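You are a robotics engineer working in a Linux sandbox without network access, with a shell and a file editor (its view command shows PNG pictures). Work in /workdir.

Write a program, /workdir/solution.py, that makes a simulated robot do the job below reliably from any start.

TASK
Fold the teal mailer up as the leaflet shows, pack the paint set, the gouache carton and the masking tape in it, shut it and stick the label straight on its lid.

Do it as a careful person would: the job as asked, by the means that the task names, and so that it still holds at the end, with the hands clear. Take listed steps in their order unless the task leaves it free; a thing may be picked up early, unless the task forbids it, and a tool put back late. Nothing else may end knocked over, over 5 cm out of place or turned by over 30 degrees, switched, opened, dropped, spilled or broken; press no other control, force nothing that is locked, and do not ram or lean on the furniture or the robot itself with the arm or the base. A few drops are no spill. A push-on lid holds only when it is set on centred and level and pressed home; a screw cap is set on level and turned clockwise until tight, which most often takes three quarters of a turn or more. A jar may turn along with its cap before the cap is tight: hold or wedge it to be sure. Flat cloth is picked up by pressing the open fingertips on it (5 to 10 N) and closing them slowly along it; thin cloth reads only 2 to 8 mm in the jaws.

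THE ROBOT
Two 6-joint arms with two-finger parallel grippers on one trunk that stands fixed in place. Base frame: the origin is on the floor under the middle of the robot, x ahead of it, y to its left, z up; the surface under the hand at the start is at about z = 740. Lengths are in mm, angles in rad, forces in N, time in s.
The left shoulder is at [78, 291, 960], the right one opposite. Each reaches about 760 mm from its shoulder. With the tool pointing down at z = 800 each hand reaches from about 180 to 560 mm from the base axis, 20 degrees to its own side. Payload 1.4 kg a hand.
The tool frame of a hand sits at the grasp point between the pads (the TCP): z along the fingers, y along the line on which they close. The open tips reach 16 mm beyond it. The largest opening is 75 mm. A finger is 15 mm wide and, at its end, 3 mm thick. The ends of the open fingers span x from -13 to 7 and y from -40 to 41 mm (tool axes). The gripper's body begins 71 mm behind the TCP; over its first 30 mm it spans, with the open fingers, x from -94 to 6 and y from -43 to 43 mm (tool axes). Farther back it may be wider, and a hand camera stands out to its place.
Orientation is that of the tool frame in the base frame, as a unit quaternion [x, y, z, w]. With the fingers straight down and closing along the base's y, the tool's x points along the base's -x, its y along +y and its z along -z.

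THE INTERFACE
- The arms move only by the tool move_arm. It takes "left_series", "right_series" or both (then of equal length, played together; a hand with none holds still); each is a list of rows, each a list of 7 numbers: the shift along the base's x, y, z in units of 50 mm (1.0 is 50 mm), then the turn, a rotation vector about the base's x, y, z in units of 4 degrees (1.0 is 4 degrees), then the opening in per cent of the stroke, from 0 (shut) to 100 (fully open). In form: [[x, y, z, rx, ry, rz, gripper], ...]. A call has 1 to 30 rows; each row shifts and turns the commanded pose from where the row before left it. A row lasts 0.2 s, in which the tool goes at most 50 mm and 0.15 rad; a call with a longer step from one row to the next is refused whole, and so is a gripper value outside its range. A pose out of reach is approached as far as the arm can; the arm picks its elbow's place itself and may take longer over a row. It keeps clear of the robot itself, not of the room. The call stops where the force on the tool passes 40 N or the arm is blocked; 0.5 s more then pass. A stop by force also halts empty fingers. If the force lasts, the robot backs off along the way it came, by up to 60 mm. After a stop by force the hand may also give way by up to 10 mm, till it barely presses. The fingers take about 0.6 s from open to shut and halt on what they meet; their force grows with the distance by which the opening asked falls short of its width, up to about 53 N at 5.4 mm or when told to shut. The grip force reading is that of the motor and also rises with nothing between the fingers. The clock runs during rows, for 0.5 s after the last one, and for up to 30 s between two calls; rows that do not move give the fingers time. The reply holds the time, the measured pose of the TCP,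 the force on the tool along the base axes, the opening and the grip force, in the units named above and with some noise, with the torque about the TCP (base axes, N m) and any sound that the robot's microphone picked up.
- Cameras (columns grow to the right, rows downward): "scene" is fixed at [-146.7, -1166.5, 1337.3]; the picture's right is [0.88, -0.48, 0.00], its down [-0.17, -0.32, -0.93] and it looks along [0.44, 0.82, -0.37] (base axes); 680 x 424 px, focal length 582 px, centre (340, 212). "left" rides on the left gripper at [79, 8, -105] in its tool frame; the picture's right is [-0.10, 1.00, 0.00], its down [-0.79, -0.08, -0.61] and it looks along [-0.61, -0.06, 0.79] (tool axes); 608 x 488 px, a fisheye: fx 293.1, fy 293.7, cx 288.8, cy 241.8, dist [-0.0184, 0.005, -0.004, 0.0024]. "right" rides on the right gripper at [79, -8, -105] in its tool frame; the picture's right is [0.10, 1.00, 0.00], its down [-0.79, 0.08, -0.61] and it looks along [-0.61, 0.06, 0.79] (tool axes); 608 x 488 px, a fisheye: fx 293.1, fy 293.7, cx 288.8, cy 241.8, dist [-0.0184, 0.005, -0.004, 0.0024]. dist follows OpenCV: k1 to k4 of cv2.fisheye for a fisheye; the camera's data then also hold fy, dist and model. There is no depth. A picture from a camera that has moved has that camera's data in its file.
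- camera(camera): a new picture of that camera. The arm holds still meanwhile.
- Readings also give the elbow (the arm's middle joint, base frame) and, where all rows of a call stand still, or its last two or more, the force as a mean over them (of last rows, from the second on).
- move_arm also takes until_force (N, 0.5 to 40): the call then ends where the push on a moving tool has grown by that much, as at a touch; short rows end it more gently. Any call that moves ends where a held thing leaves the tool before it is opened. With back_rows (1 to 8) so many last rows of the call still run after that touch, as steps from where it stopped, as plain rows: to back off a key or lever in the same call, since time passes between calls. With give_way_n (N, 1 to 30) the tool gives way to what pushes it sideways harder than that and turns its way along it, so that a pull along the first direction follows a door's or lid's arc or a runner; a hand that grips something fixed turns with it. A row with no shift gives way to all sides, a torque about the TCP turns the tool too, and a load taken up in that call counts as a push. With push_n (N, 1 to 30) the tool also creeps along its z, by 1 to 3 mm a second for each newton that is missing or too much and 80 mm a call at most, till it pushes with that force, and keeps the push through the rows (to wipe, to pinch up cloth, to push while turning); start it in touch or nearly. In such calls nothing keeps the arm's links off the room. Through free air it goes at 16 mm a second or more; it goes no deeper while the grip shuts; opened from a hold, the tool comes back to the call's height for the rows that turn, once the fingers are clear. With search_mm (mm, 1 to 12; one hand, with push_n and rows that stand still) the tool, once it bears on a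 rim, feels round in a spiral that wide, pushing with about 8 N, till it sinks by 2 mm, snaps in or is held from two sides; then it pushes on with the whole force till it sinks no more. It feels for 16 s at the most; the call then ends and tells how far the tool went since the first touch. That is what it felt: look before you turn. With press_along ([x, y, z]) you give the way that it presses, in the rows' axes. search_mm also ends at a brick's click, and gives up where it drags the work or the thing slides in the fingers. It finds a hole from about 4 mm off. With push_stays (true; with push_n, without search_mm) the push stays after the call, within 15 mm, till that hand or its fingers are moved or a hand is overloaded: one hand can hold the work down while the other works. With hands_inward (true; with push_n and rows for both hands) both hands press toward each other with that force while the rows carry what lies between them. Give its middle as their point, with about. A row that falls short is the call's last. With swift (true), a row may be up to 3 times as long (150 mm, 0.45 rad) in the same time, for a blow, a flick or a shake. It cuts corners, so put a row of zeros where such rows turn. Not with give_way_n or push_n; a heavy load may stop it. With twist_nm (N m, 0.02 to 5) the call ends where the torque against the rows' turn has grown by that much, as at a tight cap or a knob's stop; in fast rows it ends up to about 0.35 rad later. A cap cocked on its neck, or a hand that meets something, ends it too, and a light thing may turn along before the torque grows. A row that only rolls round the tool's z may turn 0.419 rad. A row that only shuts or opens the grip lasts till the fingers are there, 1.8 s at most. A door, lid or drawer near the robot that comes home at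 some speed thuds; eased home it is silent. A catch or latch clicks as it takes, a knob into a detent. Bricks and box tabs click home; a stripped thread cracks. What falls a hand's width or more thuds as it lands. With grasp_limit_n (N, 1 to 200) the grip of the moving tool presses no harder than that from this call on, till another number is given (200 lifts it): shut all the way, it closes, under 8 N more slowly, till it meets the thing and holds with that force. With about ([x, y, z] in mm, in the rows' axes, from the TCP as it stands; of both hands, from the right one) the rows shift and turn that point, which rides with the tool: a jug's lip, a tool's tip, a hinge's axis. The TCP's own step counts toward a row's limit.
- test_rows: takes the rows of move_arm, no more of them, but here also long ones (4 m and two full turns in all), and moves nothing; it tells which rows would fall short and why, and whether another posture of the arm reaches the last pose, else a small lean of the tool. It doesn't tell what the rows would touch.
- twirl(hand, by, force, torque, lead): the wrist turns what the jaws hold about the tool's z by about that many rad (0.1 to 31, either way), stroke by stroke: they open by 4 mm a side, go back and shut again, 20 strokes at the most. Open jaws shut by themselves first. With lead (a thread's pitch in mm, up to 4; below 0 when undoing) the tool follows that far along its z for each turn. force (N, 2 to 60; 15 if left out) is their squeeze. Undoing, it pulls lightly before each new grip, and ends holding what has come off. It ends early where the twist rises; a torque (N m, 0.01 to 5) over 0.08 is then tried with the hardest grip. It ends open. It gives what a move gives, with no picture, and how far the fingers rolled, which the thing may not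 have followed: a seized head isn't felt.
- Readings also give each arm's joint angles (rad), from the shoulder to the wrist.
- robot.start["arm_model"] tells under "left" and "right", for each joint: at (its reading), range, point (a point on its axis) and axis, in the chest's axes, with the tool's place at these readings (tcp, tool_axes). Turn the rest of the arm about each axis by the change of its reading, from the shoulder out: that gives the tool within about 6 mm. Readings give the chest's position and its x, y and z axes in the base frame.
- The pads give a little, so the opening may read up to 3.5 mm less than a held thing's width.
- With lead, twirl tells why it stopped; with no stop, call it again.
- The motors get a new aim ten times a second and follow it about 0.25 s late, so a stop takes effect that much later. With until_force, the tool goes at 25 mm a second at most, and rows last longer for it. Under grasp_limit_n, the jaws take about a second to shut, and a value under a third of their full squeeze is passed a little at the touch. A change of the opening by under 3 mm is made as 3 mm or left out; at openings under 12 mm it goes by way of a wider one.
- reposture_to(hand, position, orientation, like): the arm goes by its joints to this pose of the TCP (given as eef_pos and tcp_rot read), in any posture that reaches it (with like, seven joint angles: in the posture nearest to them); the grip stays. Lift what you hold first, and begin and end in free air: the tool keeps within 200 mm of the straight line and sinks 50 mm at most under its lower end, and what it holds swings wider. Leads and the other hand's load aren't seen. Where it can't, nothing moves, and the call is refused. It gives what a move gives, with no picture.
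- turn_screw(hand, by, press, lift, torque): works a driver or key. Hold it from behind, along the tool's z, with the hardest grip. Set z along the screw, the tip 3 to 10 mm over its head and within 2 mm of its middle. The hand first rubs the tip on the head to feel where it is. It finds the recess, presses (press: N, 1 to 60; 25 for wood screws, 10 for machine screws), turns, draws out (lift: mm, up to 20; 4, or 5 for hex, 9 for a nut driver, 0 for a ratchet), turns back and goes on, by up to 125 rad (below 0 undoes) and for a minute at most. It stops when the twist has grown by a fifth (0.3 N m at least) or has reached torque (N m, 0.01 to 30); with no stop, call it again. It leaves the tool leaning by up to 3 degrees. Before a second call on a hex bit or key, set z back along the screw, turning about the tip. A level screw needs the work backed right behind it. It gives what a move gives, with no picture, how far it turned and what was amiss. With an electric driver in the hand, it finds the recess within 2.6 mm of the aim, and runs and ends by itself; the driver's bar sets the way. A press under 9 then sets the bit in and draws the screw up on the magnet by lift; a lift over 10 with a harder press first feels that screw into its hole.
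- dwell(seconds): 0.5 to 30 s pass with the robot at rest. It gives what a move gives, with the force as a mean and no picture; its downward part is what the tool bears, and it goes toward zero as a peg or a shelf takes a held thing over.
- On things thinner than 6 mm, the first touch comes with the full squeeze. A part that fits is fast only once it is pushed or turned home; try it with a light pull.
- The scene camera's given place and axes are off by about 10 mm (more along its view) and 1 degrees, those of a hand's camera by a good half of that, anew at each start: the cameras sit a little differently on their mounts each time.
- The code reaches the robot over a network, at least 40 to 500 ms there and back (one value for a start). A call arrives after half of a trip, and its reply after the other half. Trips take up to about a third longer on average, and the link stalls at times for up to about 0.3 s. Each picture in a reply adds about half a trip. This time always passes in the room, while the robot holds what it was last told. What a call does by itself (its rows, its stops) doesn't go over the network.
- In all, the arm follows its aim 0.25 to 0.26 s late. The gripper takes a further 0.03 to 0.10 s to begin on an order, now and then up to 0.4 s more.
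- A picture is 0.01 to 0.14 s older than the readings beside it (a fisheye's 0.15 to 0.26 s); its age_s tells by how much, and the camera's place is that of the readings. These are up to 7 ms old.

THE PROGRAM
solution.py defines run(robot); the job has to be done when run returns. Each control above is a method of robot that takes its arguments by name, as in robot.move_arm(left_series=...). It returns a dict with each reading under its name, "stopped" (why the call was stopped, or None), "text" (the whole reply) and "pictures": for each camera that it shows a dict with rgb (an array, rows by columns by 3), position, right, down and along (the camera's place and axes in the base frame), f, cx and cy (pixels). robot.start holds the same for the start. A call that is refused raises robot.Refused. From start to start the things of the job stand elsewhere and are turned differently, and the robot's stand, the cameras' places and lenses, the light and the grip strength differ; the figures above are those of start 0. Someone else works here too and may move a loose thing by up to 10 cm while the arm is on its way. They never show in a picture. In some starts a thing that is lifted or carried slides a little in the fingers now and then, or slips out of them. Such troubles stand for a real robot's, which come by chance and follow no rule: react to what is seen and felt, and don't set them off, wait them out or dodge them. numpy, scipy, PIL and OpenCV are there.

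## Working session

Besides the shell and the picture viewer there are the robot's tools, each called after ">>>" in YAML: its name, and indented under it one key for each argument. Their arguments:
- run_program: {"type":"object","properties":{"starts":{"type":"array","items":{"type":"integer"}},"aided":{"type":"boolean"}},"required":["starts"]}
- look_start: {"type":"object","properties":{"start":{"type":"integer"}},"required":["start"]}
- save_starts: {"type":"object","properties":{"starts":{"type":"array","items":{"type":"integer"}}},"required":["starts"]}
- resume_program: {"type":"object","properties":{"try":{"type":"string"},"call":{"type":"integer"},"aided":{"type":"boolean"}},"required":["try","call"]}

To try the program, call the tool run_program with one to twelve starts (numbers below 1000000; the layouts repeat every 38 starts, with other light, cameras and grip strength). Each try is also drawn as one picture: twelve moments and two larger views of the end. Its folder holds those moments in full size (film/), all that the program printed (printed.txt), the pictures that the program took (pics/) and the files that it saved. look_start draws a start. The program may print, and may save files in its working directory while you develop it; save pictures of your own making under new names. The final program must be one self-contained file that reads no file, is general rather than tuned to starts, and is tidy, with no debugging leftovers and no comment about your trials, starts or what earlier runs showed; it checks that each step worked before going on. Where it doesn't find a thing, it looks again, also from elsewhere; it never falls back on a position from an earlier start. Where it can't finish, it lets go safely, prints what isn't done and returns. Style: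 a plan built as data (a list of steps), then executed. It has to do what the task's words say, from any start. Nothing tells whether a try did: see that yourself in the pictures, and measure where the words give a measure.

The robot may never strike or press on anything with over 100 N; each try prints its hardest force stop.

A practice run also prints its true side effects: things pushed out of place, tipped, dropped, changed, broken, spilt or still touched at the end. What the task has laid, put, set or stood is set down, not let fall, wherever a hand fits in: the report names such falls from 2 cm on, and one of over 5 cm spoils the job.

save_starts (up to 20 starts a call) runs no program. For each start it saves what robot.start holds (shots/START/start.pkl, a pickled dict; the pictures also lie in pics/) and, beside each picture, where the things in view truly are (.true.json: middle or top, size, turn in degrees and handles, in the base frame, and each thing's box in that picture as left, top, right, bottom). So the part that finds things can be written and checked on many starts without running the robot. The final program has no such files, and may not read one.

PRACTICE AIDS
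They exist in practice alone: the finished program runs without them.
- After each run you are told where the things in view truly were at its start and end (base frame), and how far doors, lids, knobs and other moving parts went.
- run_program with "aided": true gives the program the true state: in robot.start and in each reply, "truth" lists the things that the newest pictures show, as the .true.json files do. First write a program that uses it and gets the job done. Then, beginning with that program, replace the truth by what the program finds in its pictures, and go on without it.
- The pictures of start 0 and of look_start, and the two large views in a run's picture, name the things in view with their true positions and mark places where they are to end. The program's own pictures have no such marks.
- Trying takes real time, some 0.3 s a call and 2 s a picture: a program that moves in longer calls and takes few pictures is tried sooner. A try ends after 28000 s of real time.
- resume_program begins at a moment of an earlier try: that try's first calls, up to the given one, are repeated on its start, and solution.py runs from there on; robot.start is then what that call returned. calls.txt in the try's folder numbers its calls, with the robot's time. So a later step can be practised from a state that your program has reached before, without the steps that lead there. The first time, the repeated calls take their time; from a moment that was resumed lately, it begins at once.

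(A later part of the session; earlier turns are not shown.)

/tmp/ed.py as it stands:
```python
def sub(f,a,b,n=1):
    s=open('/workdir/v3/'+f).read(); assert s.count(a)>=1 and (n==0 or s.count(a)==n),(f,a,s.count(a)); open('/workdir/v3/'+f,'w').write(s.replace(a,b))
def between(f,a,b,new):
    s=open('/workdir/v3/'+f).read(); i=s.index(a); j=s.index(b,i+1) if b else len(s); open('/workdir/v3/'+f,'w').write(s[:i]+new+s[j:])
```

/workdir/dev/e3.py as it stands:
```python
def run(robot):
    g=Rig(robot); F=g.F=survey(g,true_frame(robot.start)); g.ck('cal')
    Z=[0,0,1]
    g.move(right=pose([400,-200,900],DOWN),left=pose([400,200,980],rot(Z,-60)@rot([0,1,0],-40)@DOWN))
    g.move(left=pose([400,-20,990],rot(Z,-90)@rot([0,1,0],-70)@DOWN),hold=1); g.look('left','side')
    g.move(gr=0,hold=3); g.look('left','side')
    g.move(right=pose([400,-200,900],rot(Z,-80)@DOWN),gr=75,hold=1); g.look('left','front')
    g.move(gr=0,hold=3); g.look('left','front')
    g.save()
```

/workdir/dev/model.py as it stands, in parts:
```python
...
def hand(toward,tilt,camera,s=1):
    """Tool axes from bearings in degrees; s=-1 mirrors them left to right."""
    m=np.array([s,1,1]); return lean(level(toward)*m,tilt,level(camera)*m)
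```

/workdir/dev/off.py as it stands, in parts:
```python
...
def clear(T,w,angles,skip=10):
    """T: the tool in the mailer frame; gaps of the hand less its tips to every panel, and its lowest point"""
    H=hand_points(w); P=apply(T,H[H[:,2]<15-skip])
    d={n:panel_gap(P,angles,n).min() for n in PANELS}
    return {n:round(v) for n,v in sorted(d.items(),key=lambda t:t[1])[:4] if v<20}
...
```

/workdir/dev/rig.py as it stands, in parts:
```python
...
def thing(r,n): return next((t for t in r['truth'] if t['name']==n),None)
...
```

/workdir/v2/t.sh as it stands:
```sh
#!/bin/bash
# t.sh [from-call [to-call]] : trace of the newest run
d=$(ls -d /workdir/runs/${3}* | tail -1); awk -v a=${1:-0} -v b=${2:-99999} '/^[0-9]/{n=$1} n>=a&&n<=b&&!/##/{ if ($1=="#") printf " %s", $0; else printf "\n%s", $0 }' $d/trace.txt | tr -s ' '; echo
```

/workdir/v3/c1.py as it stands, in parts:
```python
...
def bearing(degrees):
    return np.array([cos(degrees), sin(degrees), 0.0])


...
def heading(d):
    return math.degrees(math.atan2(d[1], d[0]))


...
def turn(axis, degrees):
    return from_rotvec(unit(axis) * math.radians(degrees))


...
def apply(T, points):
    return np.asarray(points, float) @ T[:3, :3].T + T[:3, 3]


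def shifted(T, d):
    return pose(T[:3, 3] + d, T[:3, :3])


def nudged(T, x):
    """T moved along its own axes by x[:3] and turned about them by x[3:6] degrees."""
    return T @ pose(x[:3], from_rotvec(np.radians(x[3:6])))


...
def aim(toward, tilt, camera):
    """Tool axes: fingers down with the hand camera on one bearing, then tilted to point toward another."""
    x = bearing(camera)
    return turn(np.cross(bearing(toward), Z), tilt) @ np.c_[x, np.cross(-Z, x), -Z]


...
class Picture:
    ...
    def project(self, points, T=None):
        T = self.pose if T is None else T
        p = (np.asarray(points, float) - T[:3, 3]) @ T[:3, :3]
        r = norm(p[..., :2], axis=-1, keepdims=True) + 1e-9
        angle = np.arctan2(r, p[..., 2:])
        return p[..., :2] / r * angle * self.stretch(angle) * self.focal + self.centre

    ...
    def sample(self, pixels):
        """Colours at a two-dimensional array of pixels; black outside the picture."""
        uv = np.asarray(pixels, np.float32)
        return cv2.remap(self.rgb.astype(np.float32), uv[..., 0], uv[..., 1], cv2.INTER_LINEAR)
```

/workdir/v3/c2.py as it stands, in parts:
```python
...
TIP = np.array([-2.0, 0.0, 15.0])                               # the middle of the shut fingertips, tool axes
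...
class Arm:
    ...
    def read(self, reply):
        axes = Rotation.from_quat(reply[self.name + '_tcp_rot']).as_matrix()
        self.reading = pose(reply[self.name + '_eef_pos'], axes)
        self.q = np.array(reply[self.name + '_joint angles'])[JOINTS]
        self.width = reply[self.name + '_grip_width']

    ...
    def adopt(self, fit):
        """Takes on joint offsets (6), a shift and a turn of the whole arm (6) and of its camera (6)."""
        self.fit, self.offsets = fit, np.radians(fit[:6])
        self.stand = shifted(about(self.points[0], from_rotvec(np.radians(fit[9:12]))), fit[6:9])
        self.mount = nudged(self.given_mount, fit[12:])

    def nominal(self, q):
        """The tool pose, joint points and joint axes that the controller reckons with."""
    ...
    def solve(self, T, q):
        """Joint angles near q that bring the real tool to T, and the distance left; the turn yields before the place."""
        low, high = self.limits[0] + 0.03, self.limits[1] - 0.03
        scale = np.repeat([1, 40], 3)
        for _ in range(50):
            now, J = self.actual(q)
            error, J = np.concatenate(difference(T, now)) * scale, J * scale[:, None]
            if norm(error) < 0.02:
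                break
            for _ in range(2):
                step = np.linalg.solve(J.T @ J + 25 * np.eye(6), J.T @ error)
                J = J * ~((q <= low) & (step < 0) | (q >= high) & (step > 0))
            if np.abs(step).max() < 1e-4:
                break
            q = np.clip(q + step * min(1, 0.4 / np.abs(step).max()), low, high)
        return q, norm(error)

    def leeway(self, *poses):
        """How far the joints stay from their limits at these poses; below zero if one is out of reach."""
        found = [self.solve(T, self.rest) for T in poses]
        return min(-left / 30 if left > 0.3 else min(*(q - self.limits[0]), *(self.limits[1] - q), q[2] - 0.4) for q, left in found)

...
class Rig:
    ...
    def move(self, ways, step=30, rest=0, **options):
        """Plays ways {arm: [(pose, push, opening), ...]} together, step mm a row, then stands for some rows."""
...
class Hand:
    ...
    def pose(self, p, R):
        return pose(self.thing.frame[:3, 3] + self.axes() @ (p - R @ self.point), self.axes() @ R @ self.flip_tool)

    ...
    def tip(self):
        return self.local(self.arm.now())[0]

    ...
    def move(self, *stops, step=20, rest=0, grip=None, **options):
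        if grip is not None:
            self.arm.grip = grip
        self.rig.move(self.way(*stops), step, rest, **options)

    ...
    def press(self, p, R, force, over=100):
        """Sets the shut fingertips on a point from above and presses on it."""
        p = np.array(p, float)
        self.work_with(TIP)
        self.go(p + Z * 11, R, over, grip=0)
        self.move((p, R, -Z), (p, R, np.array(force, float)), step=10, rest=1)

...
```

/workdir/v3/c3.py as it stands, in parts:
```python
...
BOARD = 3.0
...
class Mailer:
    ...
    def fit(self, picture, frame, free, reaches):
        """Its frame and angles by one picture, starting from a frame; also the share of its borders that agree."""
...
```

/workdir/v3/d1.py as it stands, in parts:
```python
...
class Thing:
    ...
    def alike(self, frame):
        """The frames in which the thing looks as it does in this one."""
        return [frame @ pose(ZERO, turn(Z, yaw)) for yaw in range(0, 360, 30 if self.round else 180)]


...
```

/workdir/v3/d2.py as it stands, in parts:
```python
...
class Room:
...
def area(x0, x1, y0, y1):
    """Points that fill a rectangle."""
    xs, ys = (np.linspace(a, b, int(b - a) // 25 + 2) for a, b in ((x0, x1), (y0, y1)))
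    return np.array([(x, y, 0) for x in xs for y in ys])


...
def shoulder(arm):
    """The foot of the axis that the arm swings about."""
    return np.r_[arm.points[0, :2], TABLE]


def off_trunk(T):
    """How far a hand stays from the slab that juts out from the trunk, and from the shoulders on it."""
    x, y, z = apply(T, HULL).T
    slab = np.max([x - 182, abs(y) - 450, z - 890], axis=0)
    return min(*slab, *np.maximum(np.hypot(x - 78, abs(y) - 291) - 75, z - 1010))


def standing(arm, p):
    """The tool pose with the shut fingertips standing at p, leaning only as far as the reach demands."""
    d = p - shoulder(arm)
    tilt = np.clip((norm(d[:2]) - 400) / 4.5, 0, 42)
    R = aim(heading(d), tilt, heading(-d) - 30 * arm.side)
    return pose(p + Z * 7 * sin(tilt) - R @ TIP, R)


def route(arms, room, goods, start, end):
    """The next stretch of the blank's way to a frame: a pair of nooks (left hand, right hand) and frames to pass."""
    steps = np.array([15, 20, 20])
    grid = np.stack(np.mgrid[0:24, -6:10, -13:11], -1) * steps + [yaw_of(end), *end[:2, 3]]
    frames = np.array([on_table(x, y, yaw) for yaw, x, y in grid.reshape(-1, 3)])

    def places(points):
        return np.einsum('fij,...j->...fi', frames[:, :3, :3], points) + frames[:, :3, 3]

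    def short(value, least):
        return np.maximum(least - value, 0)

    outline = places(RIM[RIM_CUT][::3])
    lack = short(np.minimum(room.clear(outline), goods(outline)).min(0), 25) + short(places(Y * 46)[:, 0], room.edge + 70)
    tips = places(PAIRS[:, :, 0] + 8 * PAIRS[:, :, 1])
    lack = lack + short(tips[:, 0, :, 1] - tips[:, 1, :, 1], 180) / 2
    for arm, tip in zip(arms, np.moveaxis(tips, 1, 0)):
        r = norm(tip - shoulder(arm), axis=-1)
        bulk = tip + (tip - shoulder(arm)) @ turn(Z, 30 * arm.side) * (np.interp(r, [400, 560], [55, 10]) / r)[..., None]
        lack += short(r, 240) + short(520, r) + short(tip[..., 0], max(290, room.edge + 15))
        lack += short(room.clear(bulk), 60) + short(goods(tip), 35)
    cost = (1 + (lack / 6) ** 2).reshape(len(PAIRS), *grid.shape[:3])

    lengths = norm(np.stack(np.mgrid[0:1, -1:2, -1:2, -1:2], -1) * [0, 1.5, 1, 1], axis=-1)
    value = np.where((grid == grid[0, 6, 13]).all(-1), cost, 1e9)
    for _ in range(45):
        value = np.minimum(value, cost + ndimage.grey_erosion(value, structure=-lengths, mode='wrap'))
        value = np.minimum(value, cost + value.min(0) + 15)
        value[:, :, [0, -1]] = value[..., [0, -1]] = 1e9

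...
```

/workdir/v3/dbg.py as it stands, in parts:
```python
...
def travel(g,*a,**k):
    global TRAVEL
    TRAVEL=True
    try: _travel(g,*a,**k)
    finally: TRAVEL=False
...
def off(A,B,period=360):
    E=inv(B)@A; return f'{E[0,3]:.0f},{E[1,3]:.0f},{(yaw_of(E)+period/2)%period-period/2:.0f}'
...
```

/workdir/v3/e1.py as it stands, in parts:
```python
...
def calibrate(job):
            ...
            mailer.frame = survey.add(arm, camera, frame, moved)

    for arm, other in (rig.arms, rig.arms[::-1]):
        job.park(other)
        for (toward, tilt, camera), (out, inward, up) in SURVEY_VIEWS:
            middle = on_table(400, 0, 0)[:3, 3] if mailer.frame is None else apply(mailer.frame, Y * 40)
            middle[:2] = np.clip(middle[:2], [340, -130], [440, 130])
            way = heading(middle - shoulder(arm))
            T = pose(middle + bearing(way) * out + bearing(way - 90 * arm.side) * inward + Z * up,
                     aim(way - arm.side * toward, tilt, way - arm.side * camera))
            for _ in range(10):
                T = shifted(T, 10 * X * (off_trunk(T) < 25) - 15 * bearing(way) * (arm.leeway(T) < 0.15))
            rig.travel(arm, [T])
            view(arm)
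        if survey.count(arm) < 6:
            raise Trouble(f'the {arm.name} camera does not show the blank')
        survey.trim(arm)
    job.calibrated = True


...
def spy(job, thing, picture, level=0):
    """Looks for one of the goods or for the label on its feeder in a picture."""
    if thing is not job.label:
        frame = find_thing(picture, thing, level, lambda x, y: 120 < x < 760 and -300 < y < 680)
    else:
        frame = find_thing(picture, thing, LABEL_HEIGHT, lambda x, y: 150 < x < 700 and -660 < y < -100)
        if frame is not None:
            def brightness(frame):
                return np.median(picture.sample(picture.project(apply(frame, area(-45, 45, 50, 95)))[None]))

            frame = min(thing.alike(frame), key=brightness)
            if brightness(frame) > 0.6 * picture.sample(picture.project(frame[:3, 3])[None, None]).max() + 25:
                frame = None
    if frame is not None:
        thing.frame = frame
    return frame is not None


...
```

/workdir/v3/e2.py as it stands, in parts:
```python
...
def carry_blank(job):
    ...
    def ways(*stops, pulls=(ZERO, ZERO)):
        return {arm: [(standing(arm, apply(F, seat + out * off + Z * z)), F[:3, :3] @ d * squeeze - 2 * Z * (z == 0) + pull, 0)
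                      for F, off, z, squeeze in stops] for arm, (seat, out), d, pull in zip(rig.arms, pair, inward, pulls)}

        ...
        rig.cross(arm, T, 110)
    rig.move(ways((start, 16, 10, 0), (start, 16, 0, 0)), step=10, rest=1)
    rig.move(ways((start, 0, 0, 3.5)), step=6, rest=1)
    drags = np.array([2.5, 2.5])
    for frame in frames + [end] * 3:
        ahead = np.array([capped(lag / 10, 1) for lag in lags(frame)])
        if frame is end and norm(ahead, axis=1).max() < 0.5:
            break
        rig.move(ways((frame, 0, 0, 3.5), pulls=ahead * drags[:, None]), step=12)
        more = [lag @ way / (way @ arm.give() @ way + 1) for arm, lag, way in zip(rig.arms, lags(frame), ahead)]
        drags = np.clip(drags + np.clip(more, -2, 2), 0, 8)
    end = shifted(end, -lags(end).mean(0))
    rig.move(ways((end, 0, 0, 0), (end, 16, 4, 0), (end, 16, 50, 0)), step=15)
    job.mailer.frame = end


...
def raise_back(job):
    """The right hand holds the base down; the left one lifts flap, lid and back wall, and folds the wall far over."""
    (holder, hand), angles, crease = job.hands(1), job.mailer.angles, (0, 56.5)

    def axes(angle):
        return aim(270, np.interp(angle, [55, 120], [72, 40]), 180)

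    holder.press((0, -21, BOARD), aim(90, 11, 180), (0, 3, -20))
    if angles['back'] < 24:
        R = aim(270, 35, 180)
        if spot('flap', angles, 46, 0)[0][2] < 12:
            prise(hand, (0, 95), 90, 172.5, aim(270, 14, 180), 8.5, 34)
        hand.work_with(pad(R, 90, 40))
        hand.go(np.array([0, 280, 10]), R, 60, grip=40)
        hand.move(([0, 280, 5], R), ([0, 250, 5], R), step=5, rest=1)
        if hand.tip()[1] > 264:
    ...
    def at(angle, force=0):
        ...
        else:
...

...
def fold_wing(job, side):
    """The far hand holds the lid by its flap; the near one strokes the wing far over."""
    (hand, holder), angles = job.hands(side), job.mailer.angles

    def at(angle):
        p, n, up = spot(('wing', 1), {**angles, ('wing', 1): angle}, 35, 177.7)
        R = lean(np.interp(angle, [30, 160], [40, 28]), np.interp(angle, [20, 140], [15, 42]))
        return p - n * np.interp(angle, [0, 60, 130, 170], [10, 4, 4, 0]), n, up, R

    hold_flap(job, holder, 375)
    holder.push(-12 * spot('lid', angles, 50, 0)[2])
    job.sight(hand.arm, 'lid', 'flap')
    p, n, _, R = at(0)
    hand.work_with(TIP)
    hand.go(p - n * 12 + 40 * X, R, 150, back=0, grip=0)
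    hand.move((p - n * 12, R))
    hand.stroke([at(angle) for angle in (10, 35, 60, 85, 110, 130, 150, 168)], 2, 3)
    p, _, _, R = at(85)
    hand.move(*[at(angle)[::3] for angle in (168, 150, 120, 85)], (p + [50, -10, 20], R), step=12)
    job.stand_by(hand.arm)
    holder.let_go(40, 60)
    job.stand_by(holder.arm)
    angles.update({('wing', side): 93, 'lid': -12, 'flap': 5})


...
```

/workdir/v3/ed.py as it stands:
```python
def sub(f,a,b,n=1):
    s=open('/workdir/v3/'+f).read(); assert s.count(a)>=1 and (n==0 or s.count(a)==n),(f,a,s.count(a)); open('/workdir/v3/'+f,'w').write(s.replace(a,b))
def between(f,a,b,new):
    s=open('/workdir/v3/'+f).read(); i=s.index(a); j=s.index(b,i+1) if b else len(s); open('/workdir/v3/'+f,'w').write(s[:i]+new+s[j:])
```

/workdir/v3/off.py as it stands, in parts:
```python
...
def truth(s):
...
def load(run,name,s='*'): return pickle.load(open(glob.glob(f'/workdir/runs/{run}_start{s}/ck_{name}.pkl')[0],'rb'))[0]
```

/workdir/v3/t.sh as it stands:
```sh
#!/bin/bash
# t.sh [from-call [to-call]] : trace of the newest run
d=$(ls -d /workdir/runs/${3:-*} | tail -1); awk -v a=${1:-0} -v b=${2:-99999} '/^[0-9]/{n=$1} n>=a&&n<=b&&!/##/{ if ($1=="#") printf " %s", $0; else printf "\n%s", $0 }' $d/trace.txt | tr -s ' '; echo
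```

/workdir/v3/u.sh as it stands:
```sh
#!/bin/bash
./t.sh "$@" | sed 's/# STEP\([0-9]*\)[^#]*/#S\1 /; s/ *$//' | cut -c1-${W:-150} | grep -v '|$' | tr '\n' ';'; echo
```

```bash
cd /workdir/v3; python3 - <<'EOF'
from ed import *
sub('e2.py',"holder.press((0, -21, BOARD), aim(90, 11, 180), (0, 3, -20))","holder.press((0, -21, BOARD), turn(X, 11) @ aim(0, 12, 180), (0, 2, -20))")
sub('e2.py',"[55, 120], [72, 40]","[55, 120], [72, 45]")
sub('e2.py','''(10, 35, 60, 85, 110, 130, 150, 168)], 2, 3)
    p, _, _, R = at(85)
    hand.move(*[at(angle)[::3] for angle in (168, 150, 120, 85)], (p + [50, -10, 20], R), step=12)''','''(10, 35, 60, 85, 110, 130, 150)], 2, 3)
    (p, _, _, R), (end, n, _, axes) = at(85), at(168)
    hand.move(*[(end, axes, 2.5 * n)] * 2, *[at(angle)[::3] for angle in (150, 120, 85)], (p + [50, -10, 20], R), step=12)''')
sub('c2.py','''        self.mount = nudged(self.given_mount, fit[12:])
''','''        self.mount = nudged(self.given_mount, fit[12:])
        self.least_elbow = 0.24 + math.sqrt(abs(fit[6]) + 2) / 8       # the fit does not hold for a straighter arm
''')
sub('c2.py','''        scale = np.repeat([1, 40], 3)
''','''        low[2], scale = self.least_elbow, np.repeat([1, 40], 3)
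''')
sub('c2.py','''        found = [self.solve(T, self.rest) for T in poses]
        return min(-left / 30 if left > 0.3 else min(*(q - self.limits[0]), *(self.limits[1] - q), q[2] - 0.4) for q, left in found)''','''        return min(-left / 30 if left > 0.3 else min(*(q - self.limits[0]), *(self.limits[1] - q), q[2] - self.least_elbow)
                   for q, left in (self.solve(T, self.rest) for T in poses))''')
EOF
W=100 ./u.sh 92 104 149_start8; cd ../runs; for s in 1 5 22 25 4 6 26 3; do echo -n "$s: "; sed -n '/STEP3 /,/STEP4 /p' 149_start$s/trace.txt | awk '/@=/{match($0,/@=\([^)]*\)/); p=substr($0,RSTART+3,RLENGTH-4); sub(/,74[0-9]/,"",p); sub(/,0$/,"",p)} /^[0-9]/{n=$1} /ACT|STEP4/{printf "%s[%s] ",n,p}'; echo; done
```

```text
;93 R 11,186,199 e2,-0,-3 w0 | # SEE 2,-1,0 # ACT 3 carry_blank;96 R 97,231,39 e2,-0,-1 w0 | rBODY4;97 L -155,-73,5 e5,-1,-2 f0,0,-1 w0 R 98,231,3 e2,-0,-1 f0,0,-1 w0 | rBODY-32 SHORT;98 L -154,-71,5 e6,0,-2 f0,0,-1 w0 R 98,231,3 e2,-0,-1 f0,0,-1 w0 | rBODY-20 STOP the right arm is h;104 R 100,231,3 e2,-0,0 w0 | rBODY-33;
1: 81[467,-61,150] 98[487,57,75] 116[427,-94,1] 131[413,-59,0] 144[406,-40,-2] 156[398,-27,-1] 
5: 81[331,-57,-113] 96[437,-79,-57] 111[376,9,-11] 123[395,-35,-3] 
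22: 81[516,-16,158] 94[471,-37,105] 109[444,-64,47] 123[452,-85,2] 136[429,-117,-1] 152[416,-74,-4] 163[405,-54,-2] 176[395,-33,-2] 
25: 93[396,-217,-11] 114[405,-93,-10] 129[371,-50,-19] 142[383,-50,-12] 155[404,-44,-13] 167[403,-45,-6] 179[403,-36,-3] 191[401,-29,-2] 
4: 93[316,39,-114] 107[352,-17,-90] 119[310,19,-28] 133[365,-16,-6] 145[371,-21,-6] 157[376,-16,-3] 169[377,-11,-2] 
6: 81[464,-103,-171] 97[460,-147,119] 111[373,-92,73] 124[394,-88,49] 138[470,-78,1] 151[441,-92,6] 165[443,-52,-10] 179[390,-26,-1] 
26: 69[486,-39,-107] 82[453,-19,-74] 95[427,-41,-48] 106[405,-7,-17] 118[406,-48,-3] 130[402,-37,-2] 
3: 93[418,-197,-114] 107[387,-116,-106] 118[371,-157,-90] 132[338,-81,-63] 147[381,4,-9] 159[400,-32,-1] 
```

```bash
cd /workdir/v3; W=125 ./u.sh 131 166 149_start25; echo; W=125 ./u.sh 124 162 149_start22;  python3 - <<'EOF'
exec(open('/workdir/v3/off.py').read())
for s in (25,22,8,4,6): j=load(149,'3.0',s); print(s,[(F[:2,3].round().tolist()) for F in j.stations.values()],j.room.edge)
EOF
```

```text
;134 L -84,218,3 e-0,-2,3 f2,-3,-2 w0 R 148,-59,4 e1,3,2 f-2,3,-2 w0 | @=(370,-51,742,-20,0);135 L -96,221,3 e7,-7,3 f0,-1,-2 w0 R 129,-3,7 e-18,35,5 f-3,5,-2 w0 | @=(361,-46,741,-20,0);136 L -112,209,5 e31,-11,5 f2,-2,-2 w0 R 143,33,7 e-24,4,4 f-3,2,-2 w0 | @=(376,-44,742,-13,0);137 L -115,209,4 e27,-11,4 f1,-3,-2 w0 R 142,53,10 e-26,24,7 f-3,3,-2 w0 | @=(378,-44,742,-13,0);138 L -113,206,4 e29,-14,4 f3,-3,-2 w0 R 144,49,9 e-23,21,6 f-3,1,-2 w0 | @=(379,-47,742,-12,0);140 L -154,231,50 e-1,0,0 w0 R 186,27,53 e-0,-0,-1 w0 | @=(383,-50,742,-12,0);142 R -29,-182,201 e-4,3,-0 w0 | # SEE -1,1,0 t1.0 # ACT 3 carry_blank;147 L -85,220,3 e-1,-0,3 f2,-3,-2 w0 R 145,-60,4 e-2,2,2 f-2,3,-2 w0 | @=(381,-49,742,-13,0);148 L -34,240,4 e31,-1,4 f4,-1,-2 w0 R 141,-21,9 e-9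,33,7 f-1,4,-2 w0 | @=(400,-43,742,-21,0);149 L -91,220,5 e34,-13,5 f2,-2,-2 w0 R 141,18,8 e-17,14,5 f-3,3,-2 w0 | @=(402,-43,741,-14,0);153 L -133,244,50 e-1,1,-0 w0 R 177,-3,50 e-3,-1,-3 w0 | @=(404,-44,742,-13,0);155 R -27,-184,202 e-2,1,1 w0 | # SEE 0,0,-0 # ACT 3 carry_blank;160 L -89,220,2 e-5,0,2 f2,-3,-2 w0 R 143,-60,4 e-4,2,2 f-2,3,-2 w0 | @=(402,-44,742,-14,0);161 L -123,214,5 e28,-6,5 f0,-2,-2 w0 R 117,31,7 e-21,32,4 f-3,5,-2 w0 | @=(401,-32,742,-7,0);162 L -125,204,4 e26,-16,4 f2,-5,-2 w0 R 122,25,8 e-16,26,5 f-3,1,-2 w0 | @=(402,-41,742,-5,0);163 L -125,203,4 e26,-17,4 f2,-3,-2 w0 R 121,26,8 e-17,27,5 f-4,1,-2 w0 | @=(402,-41,741,-5,0);164 L -124,204,4 e27,-17,4 f2,-3,-2 w0 R 119,22,8 e-19,23,5 f-5,-0,-2 w0 | @=(400,-42,741,-6,0);165 L -161,231,52 e0,-0,2 w0 R 155,-4,52 e-1,1,-2 w0 | @=(403,-45,742,-6,0);

;128 L 89,224,6 e5,4,4 f-2,-3,-2 w0 R -143,-55,2 e4,7,2 f2,3,-2 w0 | @=(456,-80,742,2,0);129 L 88,191,5 e-0,-11,2 f-2,-5,-2 w0 R -159,-74,2 e-4,-4,2 f1,1,-2 w0 | @=(443,-106,742,-2,0);130 L 74,181,6 e6,-2,3 f-4,-3,-2 w0 R -173,-84,2 e4,5,2 f1,1,-2 w0 | @=(429,-118,742,-2,0);132 L 72,181,6 e5,-1,4 f-4,-2,-2 w0 R -173,-85,1 e3,3,1 f2,2,-2 w0 | @=(429,-117,742,-1,0);136 R -29,-174,203 e1,2,1 w0 | # SEE 1,1,-1 # ACT 3 carry_blank;141 L -92,225,3 e-8,5,3 f2,-3,-2 w0 R 148,-60,7 e1,2,4 f-2,3,-2 w0 | @=(428,-117,742,-1,0);142 L -99,226,3 e10,-10,3 f0,-1,-2 w0 R 128,-33,11 e2,10,8 f-4,4,-2 w0 | @=(418,-106,742,0,0);143 L -110,237,4 e19,-18,4 f0,-1,-2 w0 R 100,-4,11 e-6,19,8 f-5,4,-2 w0 | @=(408,-96,742,0,0);144 L -107,252,5 e22,-24,5 f1,0,-2 w0 R 85,35,9 e-20,38,6 f-4,6,-2 w0 | @=(406,-84,741,-1,0);145 L -103,262,5 e26,-33,5 f3,-0,-2 w0 R 87,45,10 e-19,28,7 f-3,5,-2 w0 | @=(408,-74,741,-2,0);146 L -99,288,5 e31,-28,5 f2,1,-2 w0 R 81,80,10 e-24,43,6 f-3,6,-2 w0 | @=(410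,-66,742,-2,0);147 L -99,286,5 e31,-29,5 f2,-4,-2 w0 R 88,71,11 e-17,34,8 f-4,0,-2 w0 | @=(412,-71,742,-3,0);148 L -99,287,5 e31,-28,5 f1,-3,-2 w0 R 88,70,11 e-17,34,8 f-5,1,-2 w0 | @=(412,-72,742,-3,0);150 L -136,326,49 e-0,-2,-1 w0 R 124,29,53 e-0,-0,-0 w0 | @=(416,-74,742,-4,0);152 R -25,-184,204 e1,1,3 w0 | # SEE 1,0,-0 # ACT 3 carry_blank;157 L -97,227,3 e-13,7,3 f2,-3,-2 w0 R 147,-57,7 e-0,5,4 f-2,3,-2 w0 | @=(414,-73,742,-4,0);158 L -112,219,4 e13,-9,4 f-0,-2,-2 w0 R 116,-26,10 e-6,13,8 f-4,4,-2 w0 | @=(400,-66,742,-1,0);159 L -109,230,4 e17,-19,4 f2,0,-2 w0 R 100,16,9 e-20,35,6 f-3,5,-2 w0 | @=(400,-60,741,-1,0);160 L -102,245,4 e26,-23,4 f3,-1,-2 w0 R 103,22,10 e-17,22,7 f-3,4,-2 w0 | @=(403,-53,742,-2,0);161 L -135,275,48 e0,-4,-2 w0 R 137,-10,54 e-0,-0,0 w0 | @=(405,-54,742,-2,0);
25 [[390.0, -20.0], [400.0, 30.0], [390.0, 0.0]] 210.0
22 [[390.0, -20.0], [400.0, 30.0], [390.0, 0.0]] 210.0
8 [[370.0, -35.0], [400.0, 30.0], [390.0, 0.0]] 160.0
4 [[370.0, 5.0], [400.0, 120.0], [390.0, 0.0]] 165.0
6 [[390.0, -20.0], [400.0, 30.0], [390.0, 0.0]] 260.0
```

```bash
cd /workdir/v3; python3 - <<'EOF'
from ed import *
between('d2.py','def standing','def route','''def standing(arm, p):
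    """The tool pose with the shut fingertips standing at p, leaning only as far as the reach or the trunk demands."""
    d = p - shoulder(arm)
    camera = arm.side * max(np.interp(p[0], [280, 480], [90, 55]), 80 + arm.side * heading(d))
    tilt = np.interp(norm((d - 44 * bearing(camera))[:2]), [475, 600], [0, 40])
    R = turn(Y, np.interp(p[0], [220, 290], [18, 0])) @ aim(heading(d), tilt, camera)
    return pose(p - R @ TIP, R)


''')
between('d2.py','        bulk = tip','    cost = (1','''        lack += short(r, 240) + short(530, r) + short(tip[..., 0], max(255, room.edge + 15))
        lack += short(room.clear(tip - 45 * arm.side * Y), 65) + short(room.clear(tip), 50) + short(goods(tip), 35)
''')
sub('e2.py',"F[:3, :3] @ d * squeeze - 2 * Z * (z == 0) + pull, 0)","F[:3, :3] @ d * squeeze - 2.5 * Z * (z == 0) + pull, 0)")
sub('e2.py',"pulls=ahead * drags[:, None]), step=12)","pulls=(ahead - 0.2 * Z) * drags[:, None]), step=12)")
between('e1.py','''        if frame is not None:
            def brightness''','''    if frame is not None:
        thing.frame''','''        if frame is not None:
            frame = max(thing.alike(frame), key=lambda F: F[0, 1])
            label, feeder = (np.median(picture.sample(picture.project(apply(frame, part))[None]))
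                             for part in (area(-35, 35, -28, 28), area(-45, 45, 50, 95)))
            frame = frame if feeder < 0.6 * label + 25 else None
''')
sub('e1.py','''            T = pose(middle + bearing(way) * out + bearing(way - 90 * arm.side) * inward + Z * up,
                     aim(way - arm.side * toward, tilt, way - arm.side * camera))
            for _ in range(10):
                T = shifted(T, 10 * X * (off_trunk(T) < 25) - 15 * bearing(way) * (arm.leeway(T) < 0.15))
            rig.travel(arm, [T])
''','''            rig.travel(arm, [within_reach(arm, pose(middle + bearing(way) * out + bearing(way - 90 * arm.side) * inward + Z * up,
                                                    aim(way - arm.side * toward, tilt, way - arm.side * camera)))])
''')
sub('d2.py','def standing','''def within_reach(arm, T):
    """A pose for looking, drawn in from the limit of the arm's reach and away from the trunk."""
    for _ in range(12):
        T = shifted(T, 10 * X * (off_trunk(T) < 25) + 15 * bearing(heading(shoulder(arm) - T[:3, 3])) * (arm.leeway(T) < 0.15))
    return T


def standing''')
EOF
grep -n "35, -55, 105" e3.py; cat > /tmp/t.py <<'EOF'
exec(open('/workdir/v3/off.py').read())
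a=RIG.right; a.least_elbow=.83
for s in range(38):
    t=truth(s)['label']; p=np.array(t['centre'],float); d=p-shoulder(a); r=norm(d[:2]); tilt=np.interp(r,[330,520],[0,25])
    T=pose(p+[35-tilt,-55,105],aim(heading(d),8+tilt,180)); print(s,round(r),round(a.leeway(T),2),round(off_trunk(T)),end='; ')
EOF
python3 /tmp/t.py
```

```text
126:    rig.cross(arm, pose(label.frame[:3, 3] + [35, -55, 105], aim(0, 0, 180)), 200)
0 478 0.35 211; 1 520 0.36 263; 2 397 0.59 179; 3 376 0.53 137; 4 393 0.6 176; 5 428 0.48 196; 6 451 0.4 192; 7 277 0.55 119; 8 326 0.48 121; 9 253 0.57 107; 10 304 0.54 119; 11 413 0.54 190; 12 389 0.56 172; 13 274 0.55 120; 14 500 0.32 235; 15 391 0.51 154; 16 459 0.44 218; 17 415 0.45 152; 18 325 0.49 134; 19 332 0.48 128; 20 307 0.51 120; 21 350 0.51 121; 22 370 0.55 157; 23 300 0.53 119; 24 380 0.57 167; 25 448 0.38 156; 26 518 0.35 262; 27 356 0.52 127; 28 366 0.53 139; 29 436 0.44 191; 30 458 0.43 217; 31 416 0.51 189; 32 400 0.51 173; 33 398 0.6 178; 34 475 0.42 231; 35 520 0.25 237; 36 444 0.45 205; 37 306 0.51 120; 
```

```bash
cd /workdir/v3 && wc -l *.py && cat m.sh d.sh w.sh u.sh && cat e3.py
```

```text
   165 c1.py
   355 c2.py
   254 c3.py
    51 c4.py
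    89 d1.py
   151 d2.py
   190 dbg.py
    33 dry.py
    22 drypatch.py
   139 e1.py
   510 e2.py
   257 e3.py
     4 ed.py
    61 off.py
     7 p.py
    16 room.py
    19 x1.py
     8 x2.py
  2331 total
#!/bin/bash
# m.sh 'python lines' : builds the instrumented solution
cd /workdir/v3; (cat [cde][0-9].py dbg.py; echo "$1"; [ -n "$2" ] && cat $2.py) > ../solution.py; python3 -m py_compile ../solution.py
#!/bin/bash
python3 dry.py $1 | tail -3 | cut -c1-250; sed -n "/STEP${2:-0} /,\$p" /tmp/dry/$1/trace.txt | grep "GAP\|JOI\|BODY\|TROU\|STEP\|${3:-XXX}" | sed 's/ [LR] .*|//; s/# STEP\([0-9]*\).*/S\1/' | tr -s ' \n' ' ' | cut -c1-1800; echo
#!/bin/bash
# w.sh RUN : warnings by step
for d in /workdir/runs/$1*; do echo -n "${d##*_start}: "; grep -o "STEP[0-9]*\|GAP[-0-9/]*\|[lr]JOINT[0-9]\|[lr]BODY[-0-9]*\|HALT[0-9]*\|SHORT\| STOP " $d/trace.txt | tr -d ' ' | uniq | tr '\n' ' ' | sed 's/STEP/S/g' | sed -E ':a; s/S[0-9]+ (S[0-9]+ )/\1/; ta' | cut -c1-${W:-400}; echo; done
#!/bin/bash
./t.sh "$@" | sed 's/# STEP\([0-9]*\)[^#]*/#S\1 /; s/ *$//' | cut -c1-${W:-150} | grep -v '|$' | tr '\n' ';'; echo


# ---------------------------------------------------------------- packing and shutting

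PLACES = {'gouache carton': (0, 0), 'paint set': (-29, -11), 'masking tape': (41, -12)}


def in_tray(job, thing):
    """The frame of one of the goods within the mailer's, if it lies there."""
    frame = inv(job.mailer.frame) @ thing.frame
    return frame if (np.abs(frame[:2, 3]) < [85, 56]).all() else None


def is_packed(job, name):
    """Looks whether one of the goods lies in the tray, clear of where the wings come down."""
    thing = job.goods[name]
    if in_tray(job, thing) is None:
        return False
    if not any(spy(job, thing, job.sight(arm, 'lid'), BOARD) for arm in job.rig.arms[::-1]):
        search(job, job.rig.left, [thing])
    frame = in_tray(job, thing)
    return frame is not None and np.abs(apply(frame, thing.points)[:, 0]).max() < 78


def pack(job, name):
    """Sets one of the goods in the tray; the carton is then pushed up to the back wall."""
    thing, (_, hand) = job.goods[name], job.hands(1)
    job.stand_by(job.rig.right)
    grip = pick(job, thing, PACKING_GRIPS)
    R, porch = aim(0, grip[0], 180), np.array([-230, -20, 48])
    hand.work_with(TIP)
    if in_tray(job, thing) is None:
        hand.go(porch, R, back=0)
        job.sight(job.rig.right, 'lid')
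    put(job, thing, job.mailer.frame @ pose([*PLACES[name], BOARD]), grip, 74, 7)
    if name == 'gouache carton':
        R = turn(X, 12) @ aim(0, 12, 180)
        hand.go(np.array([0, -24, 80]), R, back=0, grip=0)
        hand.move(([0, -24, 12], R), step=12)
        hand.move(([0, 22, 12], R), step=5, rest=2)
        hand.move(([0, -22, 14], R), ([0, -22, 90], R), step=12)
    hand.go(porch + 60 * Z, R, back=0)


def is_shut(job):
    job.sight(job.rig.right, 'lid')
    return job.mailer.angles['lid'] > 86


def on_lid(angle, r=None, force=0):
    """A fingertip on the lid's outer face, for the hand that comes from -x."""
    r = r or np.interp(angle, [-35, 0, 60], [101, 94, 70])
    p, n, _ = spot('lid', {'back': 90, 'lid': angle}, r, np.interp(angle, [-30, 30], [-30, -20]))
    R = turn(X, np.interp(angle, [-30, 20], [12, 0])) @ aim(0, np.interp(angle, [-30, 60], [42, 38]), 180)
    return p - n * np.interp(angle, [-35, 0, 50, 80], [13, 7, 3, 0]), R, n * force


def tuck_flap(job, hand, helper):
    """One hand brings the lid down while the other steers the flap in behind the front wall."""
    R = turn(X, 35) @ aim(0, 30, 180)

    def tucking(lid, flap, r):
        p, n, _ = spot('flap', {'back': 90, 'lid': lid, 'flap': flap}, r, 10)
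        return {hand: on_lid(lid, 70, 1), helper: (p - 3 * n, R, n)}

    helper.go(np.array([10, -72, 42]), R, 110, grip=0)
    helper.move(([10, -62, 42], R), step=5, rest=1)
    hand.move(*[on_lid(angle, force=1) for angle in np.linspace(min(job.mailer.angles['lid'], 40), 40, 7)], step=12)
    together([{hand: on_lid(angle, 70, 1)} for angle in (48, 56)])
    hand.wait(2)
    helper.move(([10, -80, 46], R), ([10, -80, 100], R), step=10)
    together([tucking(*stop) for stop in ((58, 88, 30), (60, 106, 30), (65, 110, 29), (70, 108, 26), (75, 104, 20))])
    helper.move((helper.goal()[0] + [0, -25, 8], R))
    helper.withdraw(50)


def shut_lid(job):
    """The right hand presses the lid home; the flap is tucked in first, unless it is in already."""
    (_, hand), (_, helper), angles = job.hands(-1), job.hands(1), job.mailer.angles
    job.stand_by(helper.arm)
    p, axes, _ = on_lid(min(angles['lid'], 45))
    hand.go(p + 14 * Y, axes, 200, back=70, grip=0)
    if angles['lid'] < 69:
        tuck_flap(job, hand, helper)
    for force, seconds in (3, 0.4), (7, 0.4), (12, 5):
        hand.move(on_lid(90, 80, force), step=4, rest=round(seconds * 5))
    hand.move(*[on_lid(angle, 80) for angle in (90, 80, 65, 50)], step=6)
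    hand.withdraw(60)
    job.stand_by(helper.arm)
    angles.update(back=91, lid=90, flap=89)


# ---------------------------------------------------------------- the label

LID_TOP = 56.5
LABEL_DROOP = np.array([-3.5, -2, 0])       # how far the held label seems to be displaced, because it bends


def on_tab(bend, slant, side):
    """The pinch on one corner of the label's free end, bent up by an angle; also the way along that corner."""
    along = turn(X, -bend) @ Y
    z = bearing(90 + slant)
    x = side * np.cross(Z, z)
    return np.array([side * 26, -11, 0]) - 12 * along, turn(X, -bend) @ np.c_[x, np.cross(z, x), z], along


def best_pinch(job):
    """The bend, the slant and the corner (1 right, -1 left) that suit the right arm at the feeder and at the lid."""
    def merit(bend, slant, side):
        poses = []
        for frame, angle, twist in (job.label.frame, bend, 12), (shifted(job.mailer.frame, Z * LID_TOP), 33, 0):
            p, R, along = on_tab(angle, slant, side)
            hand = Hand(job.rig, job.rig.right, Place(frame))
            poses += [hand.pose(p - along * back, turn(along, -side * twist) @ R) for back in (0, 30)]
        room = min(*map(off_trunk, poses), 15)
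        return min(job.rig.right.leeway(*poses), 0.25) + room / 200 - bend / 250 - abs(slant - 30) / 800 + side / 15

    options = [(bend, slant, 1) for bend in (28, 36, 44) for slant in (0, 10, 20, 35, 45)] + [(36, -20, -1), (36, -8, -1)]
    return max(options, key=lambda option: merit(*option))


def peel_label(job):
    """Pinches one corner of the label and twists it till the label comes off; gives the slant and the corner."""
    rig, arm, label = job.rig, job.rig.right, job.label
    arm.grip = 0
    rig.cross(arm, pose(label.frame[:3, 3] + [35, -55, 105], aim(0, 0, 180)), 200)
    if not spy(job, label, rig.look(arm)):
        search(job, arm, [label])
    (bend, slant, side), hand = best_pinch(job), Hand(rig, arm, Place(label.frame))
    p, R, along = on_tab(bend, slant, side)
    hand.go(p - along * 35, turn(along, -side * 9) @ R, 110, back=0, grip=44)
    for twist in 9, 13, 17, 21:
        twisted = turn(along, -side * twist) @ R
        hand.move((p, twisted), step=8, rest=2)
        hand.move((p, twisted), grip=0, rest=6, grasp_limit_n=200)
        hand.move((p + 26 * Z, twisted), step=6, rest=2)
        if hand.tip()[2] > p[2] + 19:
            hand.move((p + 60 * Z, R), step=8, rest=1)
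            return slant, side
        hand.move((p, twisted), step=8)
        hand.move((p, twisted), grip=20, rest=3)
    raise Trouble('the label does not come off')


def is_labelled(job):
    """Looks whether the label is on the lid."""
    picture = job.sight(job.rig.left)
    frame = find_thing(picture, job.label, LID_TOP, lambda x, y: norm(job.mailer.frame[:2, 3] - [x, y]) < 50)
    return frame is not None


def label_error(job, side, slope, ahead):
    """The level motion that would let the held label, once flat, lie straight and this far ahead of the lid's middle."""
    picture, tip = job.rig.look(job.rig.left), apply(job.rig.right.now(), TIP)
    job.mailer.locate(picture, ())
    shown = np.array([(-40, -33, 0), (-40, 33, 0), (40, 33, 0), (40, -24, 0), (20, -33, 0)]) * [side, 1, 1]
    expected = pose(tip, job.mailer.frame[:3, :3] @ turn(X, -slope)) @ pose(-on_tab(0, 0, side)[0])
    fits = [fit_outline(picture, hull, shown, expected, (15, 15, 0, 6, 6, 15)) for hull in patches(picture, 'white')]
    seen, _ = min(fits + [(expected, 5)], key=lambda fit: fit[1] + 9 * (not agree(fit[0], expected, 35, 35)))
    flat = on_table(*tip[:2], heading(seen[:3, 0] + np.cross(seen[:3, 1], Z))) @ pose(apply(inv(seen), tip) * [-1, -1, 0])
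    return job.mailer.frame @ pose(ahead * Y + LABEL_DROOP) @ inv(flat)


def stick_label(job):
    """The right hand lays the label on the lid and sets it straight; the left one looks on and then presses it down."""
    rig, (_, helper), bend, low = job.rig, job.hands(1), 33, 13
    slant, side = peel_label(job)
    job.sight(rig.left, 'lid')
    lid = Place(shifted(job.mailer.frame, Z * LID_TOP))
    hand, upright = Hand(rig, rig.right, lid), aim(0, 35, 180)
    pinch, R = on_tab(0, slant, side)[0], on_tab(bend, slant, side)[1]

    def at(slope, up):
        return pinch + [0, 40 * (1 - cos(slope)), 56 * sin(slope) + up], R

    def press(x, y, force, hop):
        """Hops over the lid, which may spring up meanwhile, and presses on one place."""
        here, there = helper.goal()[0], np.array([x, y, LID_TOP + 3])
        helper.move((here, upright), *[([*p[:2], max(p[2], LID_TOP + hop)], upright) for p in (here, there)],
                    (there + 12 * Z, upright), (there, upright, -Z), (there, upright, -force * Z), step=12, rest=3)

    def straighten(slope, up, slack, tries):
        for _ in range(tries):
            error = label_error(job, side, slope, at(slope, up)[0][1] - pinch[1])
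            if agree(error @ lid.frame, lid.frame, slack, slack / 2):
                break
            lid.frame = error @ lid.frame
            hand.move(at(slope + 6, up + 2), at(slope, up), step=3, rest=1)

    hand.go(*at(bend, 27), 140, back=0)
    helper.go(np.array([15 * side - 80, -10, 185]), lean(0, 0), back=0, grip=0)
    straighten(bend, 27, 2.5, 3)
    hand.move(at(bend, 14), at(bend, 8), at(22, 6), at(low, 3), step=3, rest=1)
    straighten(low, 3, 4, 2)
    helper.go(np.array([-50, 18, 110]), upright, back=0)
    for x, y in (-24 * side, 18), (0, 22):
        press(x, y, 6, 20)
    p, _ = hand.goal()
    hand.move((p + 2 * Z, R), grip=10, rest=4)
    hand.move((p + 2 * Z - 48 * R[:, 2], R), step=4)
    hand.withdraw(30)
    job.park(hand.arm)
    for x, y, force in (0, -20, 8), (26, 20, 6), (26, -20, 6), (0, 0, 6), (-26, 20, 6), (-26, -20, 6), (0, -30, 12):
        press(x, y, force, 45)
    helper.withdraw(60)


# ---------------------------------------------------------------- the plan

Step = namedtuple('Step', 'words done act args tries', defaults=((), 3))

PLAN = [
    Step('calibrate the arms', lambda job: job.calibrated, calibrate, tries=2),
    Step('look round', lambda job: job.room is not None, look_round, tries=2),
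    Step('set the goods out of the way', lambda job: not in_the_way(job), set_aside, tries=7),
    Step('lay the blank sideways', lambda job: is_at(job, 'sideways'), carry_blank, tries=8),
    Step('raise the front wall', front_stands, raise_front, tries=5),
    Step('raise the back wall', back_stands, raise_back, tries=5),
    Step('turn the mailer to face the robot', lambda job: is_at(job, 'facing'), turn_to_face),
    Step('fold the right ears in', ears_in, fold_ears, [1]),
    Step('fold the left ears in', ears_in, fold_ears, [-1]),
    Step('raise and roll the right wall', wall_rolled, roll_wall, [1]),
    Step('click the right wall home', lambda job, side: job.rig.clicks > 0, latch_wall, [1]),
    Step('raise and roll the left wall', wall_rolled, roll_wall, [-1]),
    Step('click the left wall home', lambda job, side: job.rig.clicks > 0, latch_wall, [-1]),
    Step('bring the tray to the middle', lambda job: is_at(job, 'closing'), move_tray),
    Step('fold the right wing', wing_in, fold_wing, [1]),
    Step('fold the left wing', wing_in, fold_wing, [-1]),
    Step('fold the tuck flap', lambda job: job.mailer.angles['flap'] > 78, fold_flap),
    *[Step(f'pack the {name}', is_packed, pack, [name], 5) for name in PLACES],
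    Step('shut the lid', is_shut, shut_lid, tries=4),
    Step('stick the label on', is_labelled, stick_label, tries=3),
    Step('see that the lid stays shut', is_shut, shut_lid),
]


def carry_out(job, step):
    """Acts till a step is seen to be done, or its tries are used up."""
    for tries_left in range(step.tries, -1, -1):
        try:
            if step.done(job, *step.args):
                return True
            if tries_left:
                step.act(job, *step.args)
        except (Trouble, job.rig.robot.Refused) as trouble:
            print(f'{step.words}: {trouble}')
            job.let_go()
    return False


def run(robot):
    job = Job(robot)
    for k, step in enumerate(PLAN):
        if not carry_out(job, step):
            print('Not done:', '; '.join(step.words for step in PLAN[k:]))
            break
    job.let_go()
```

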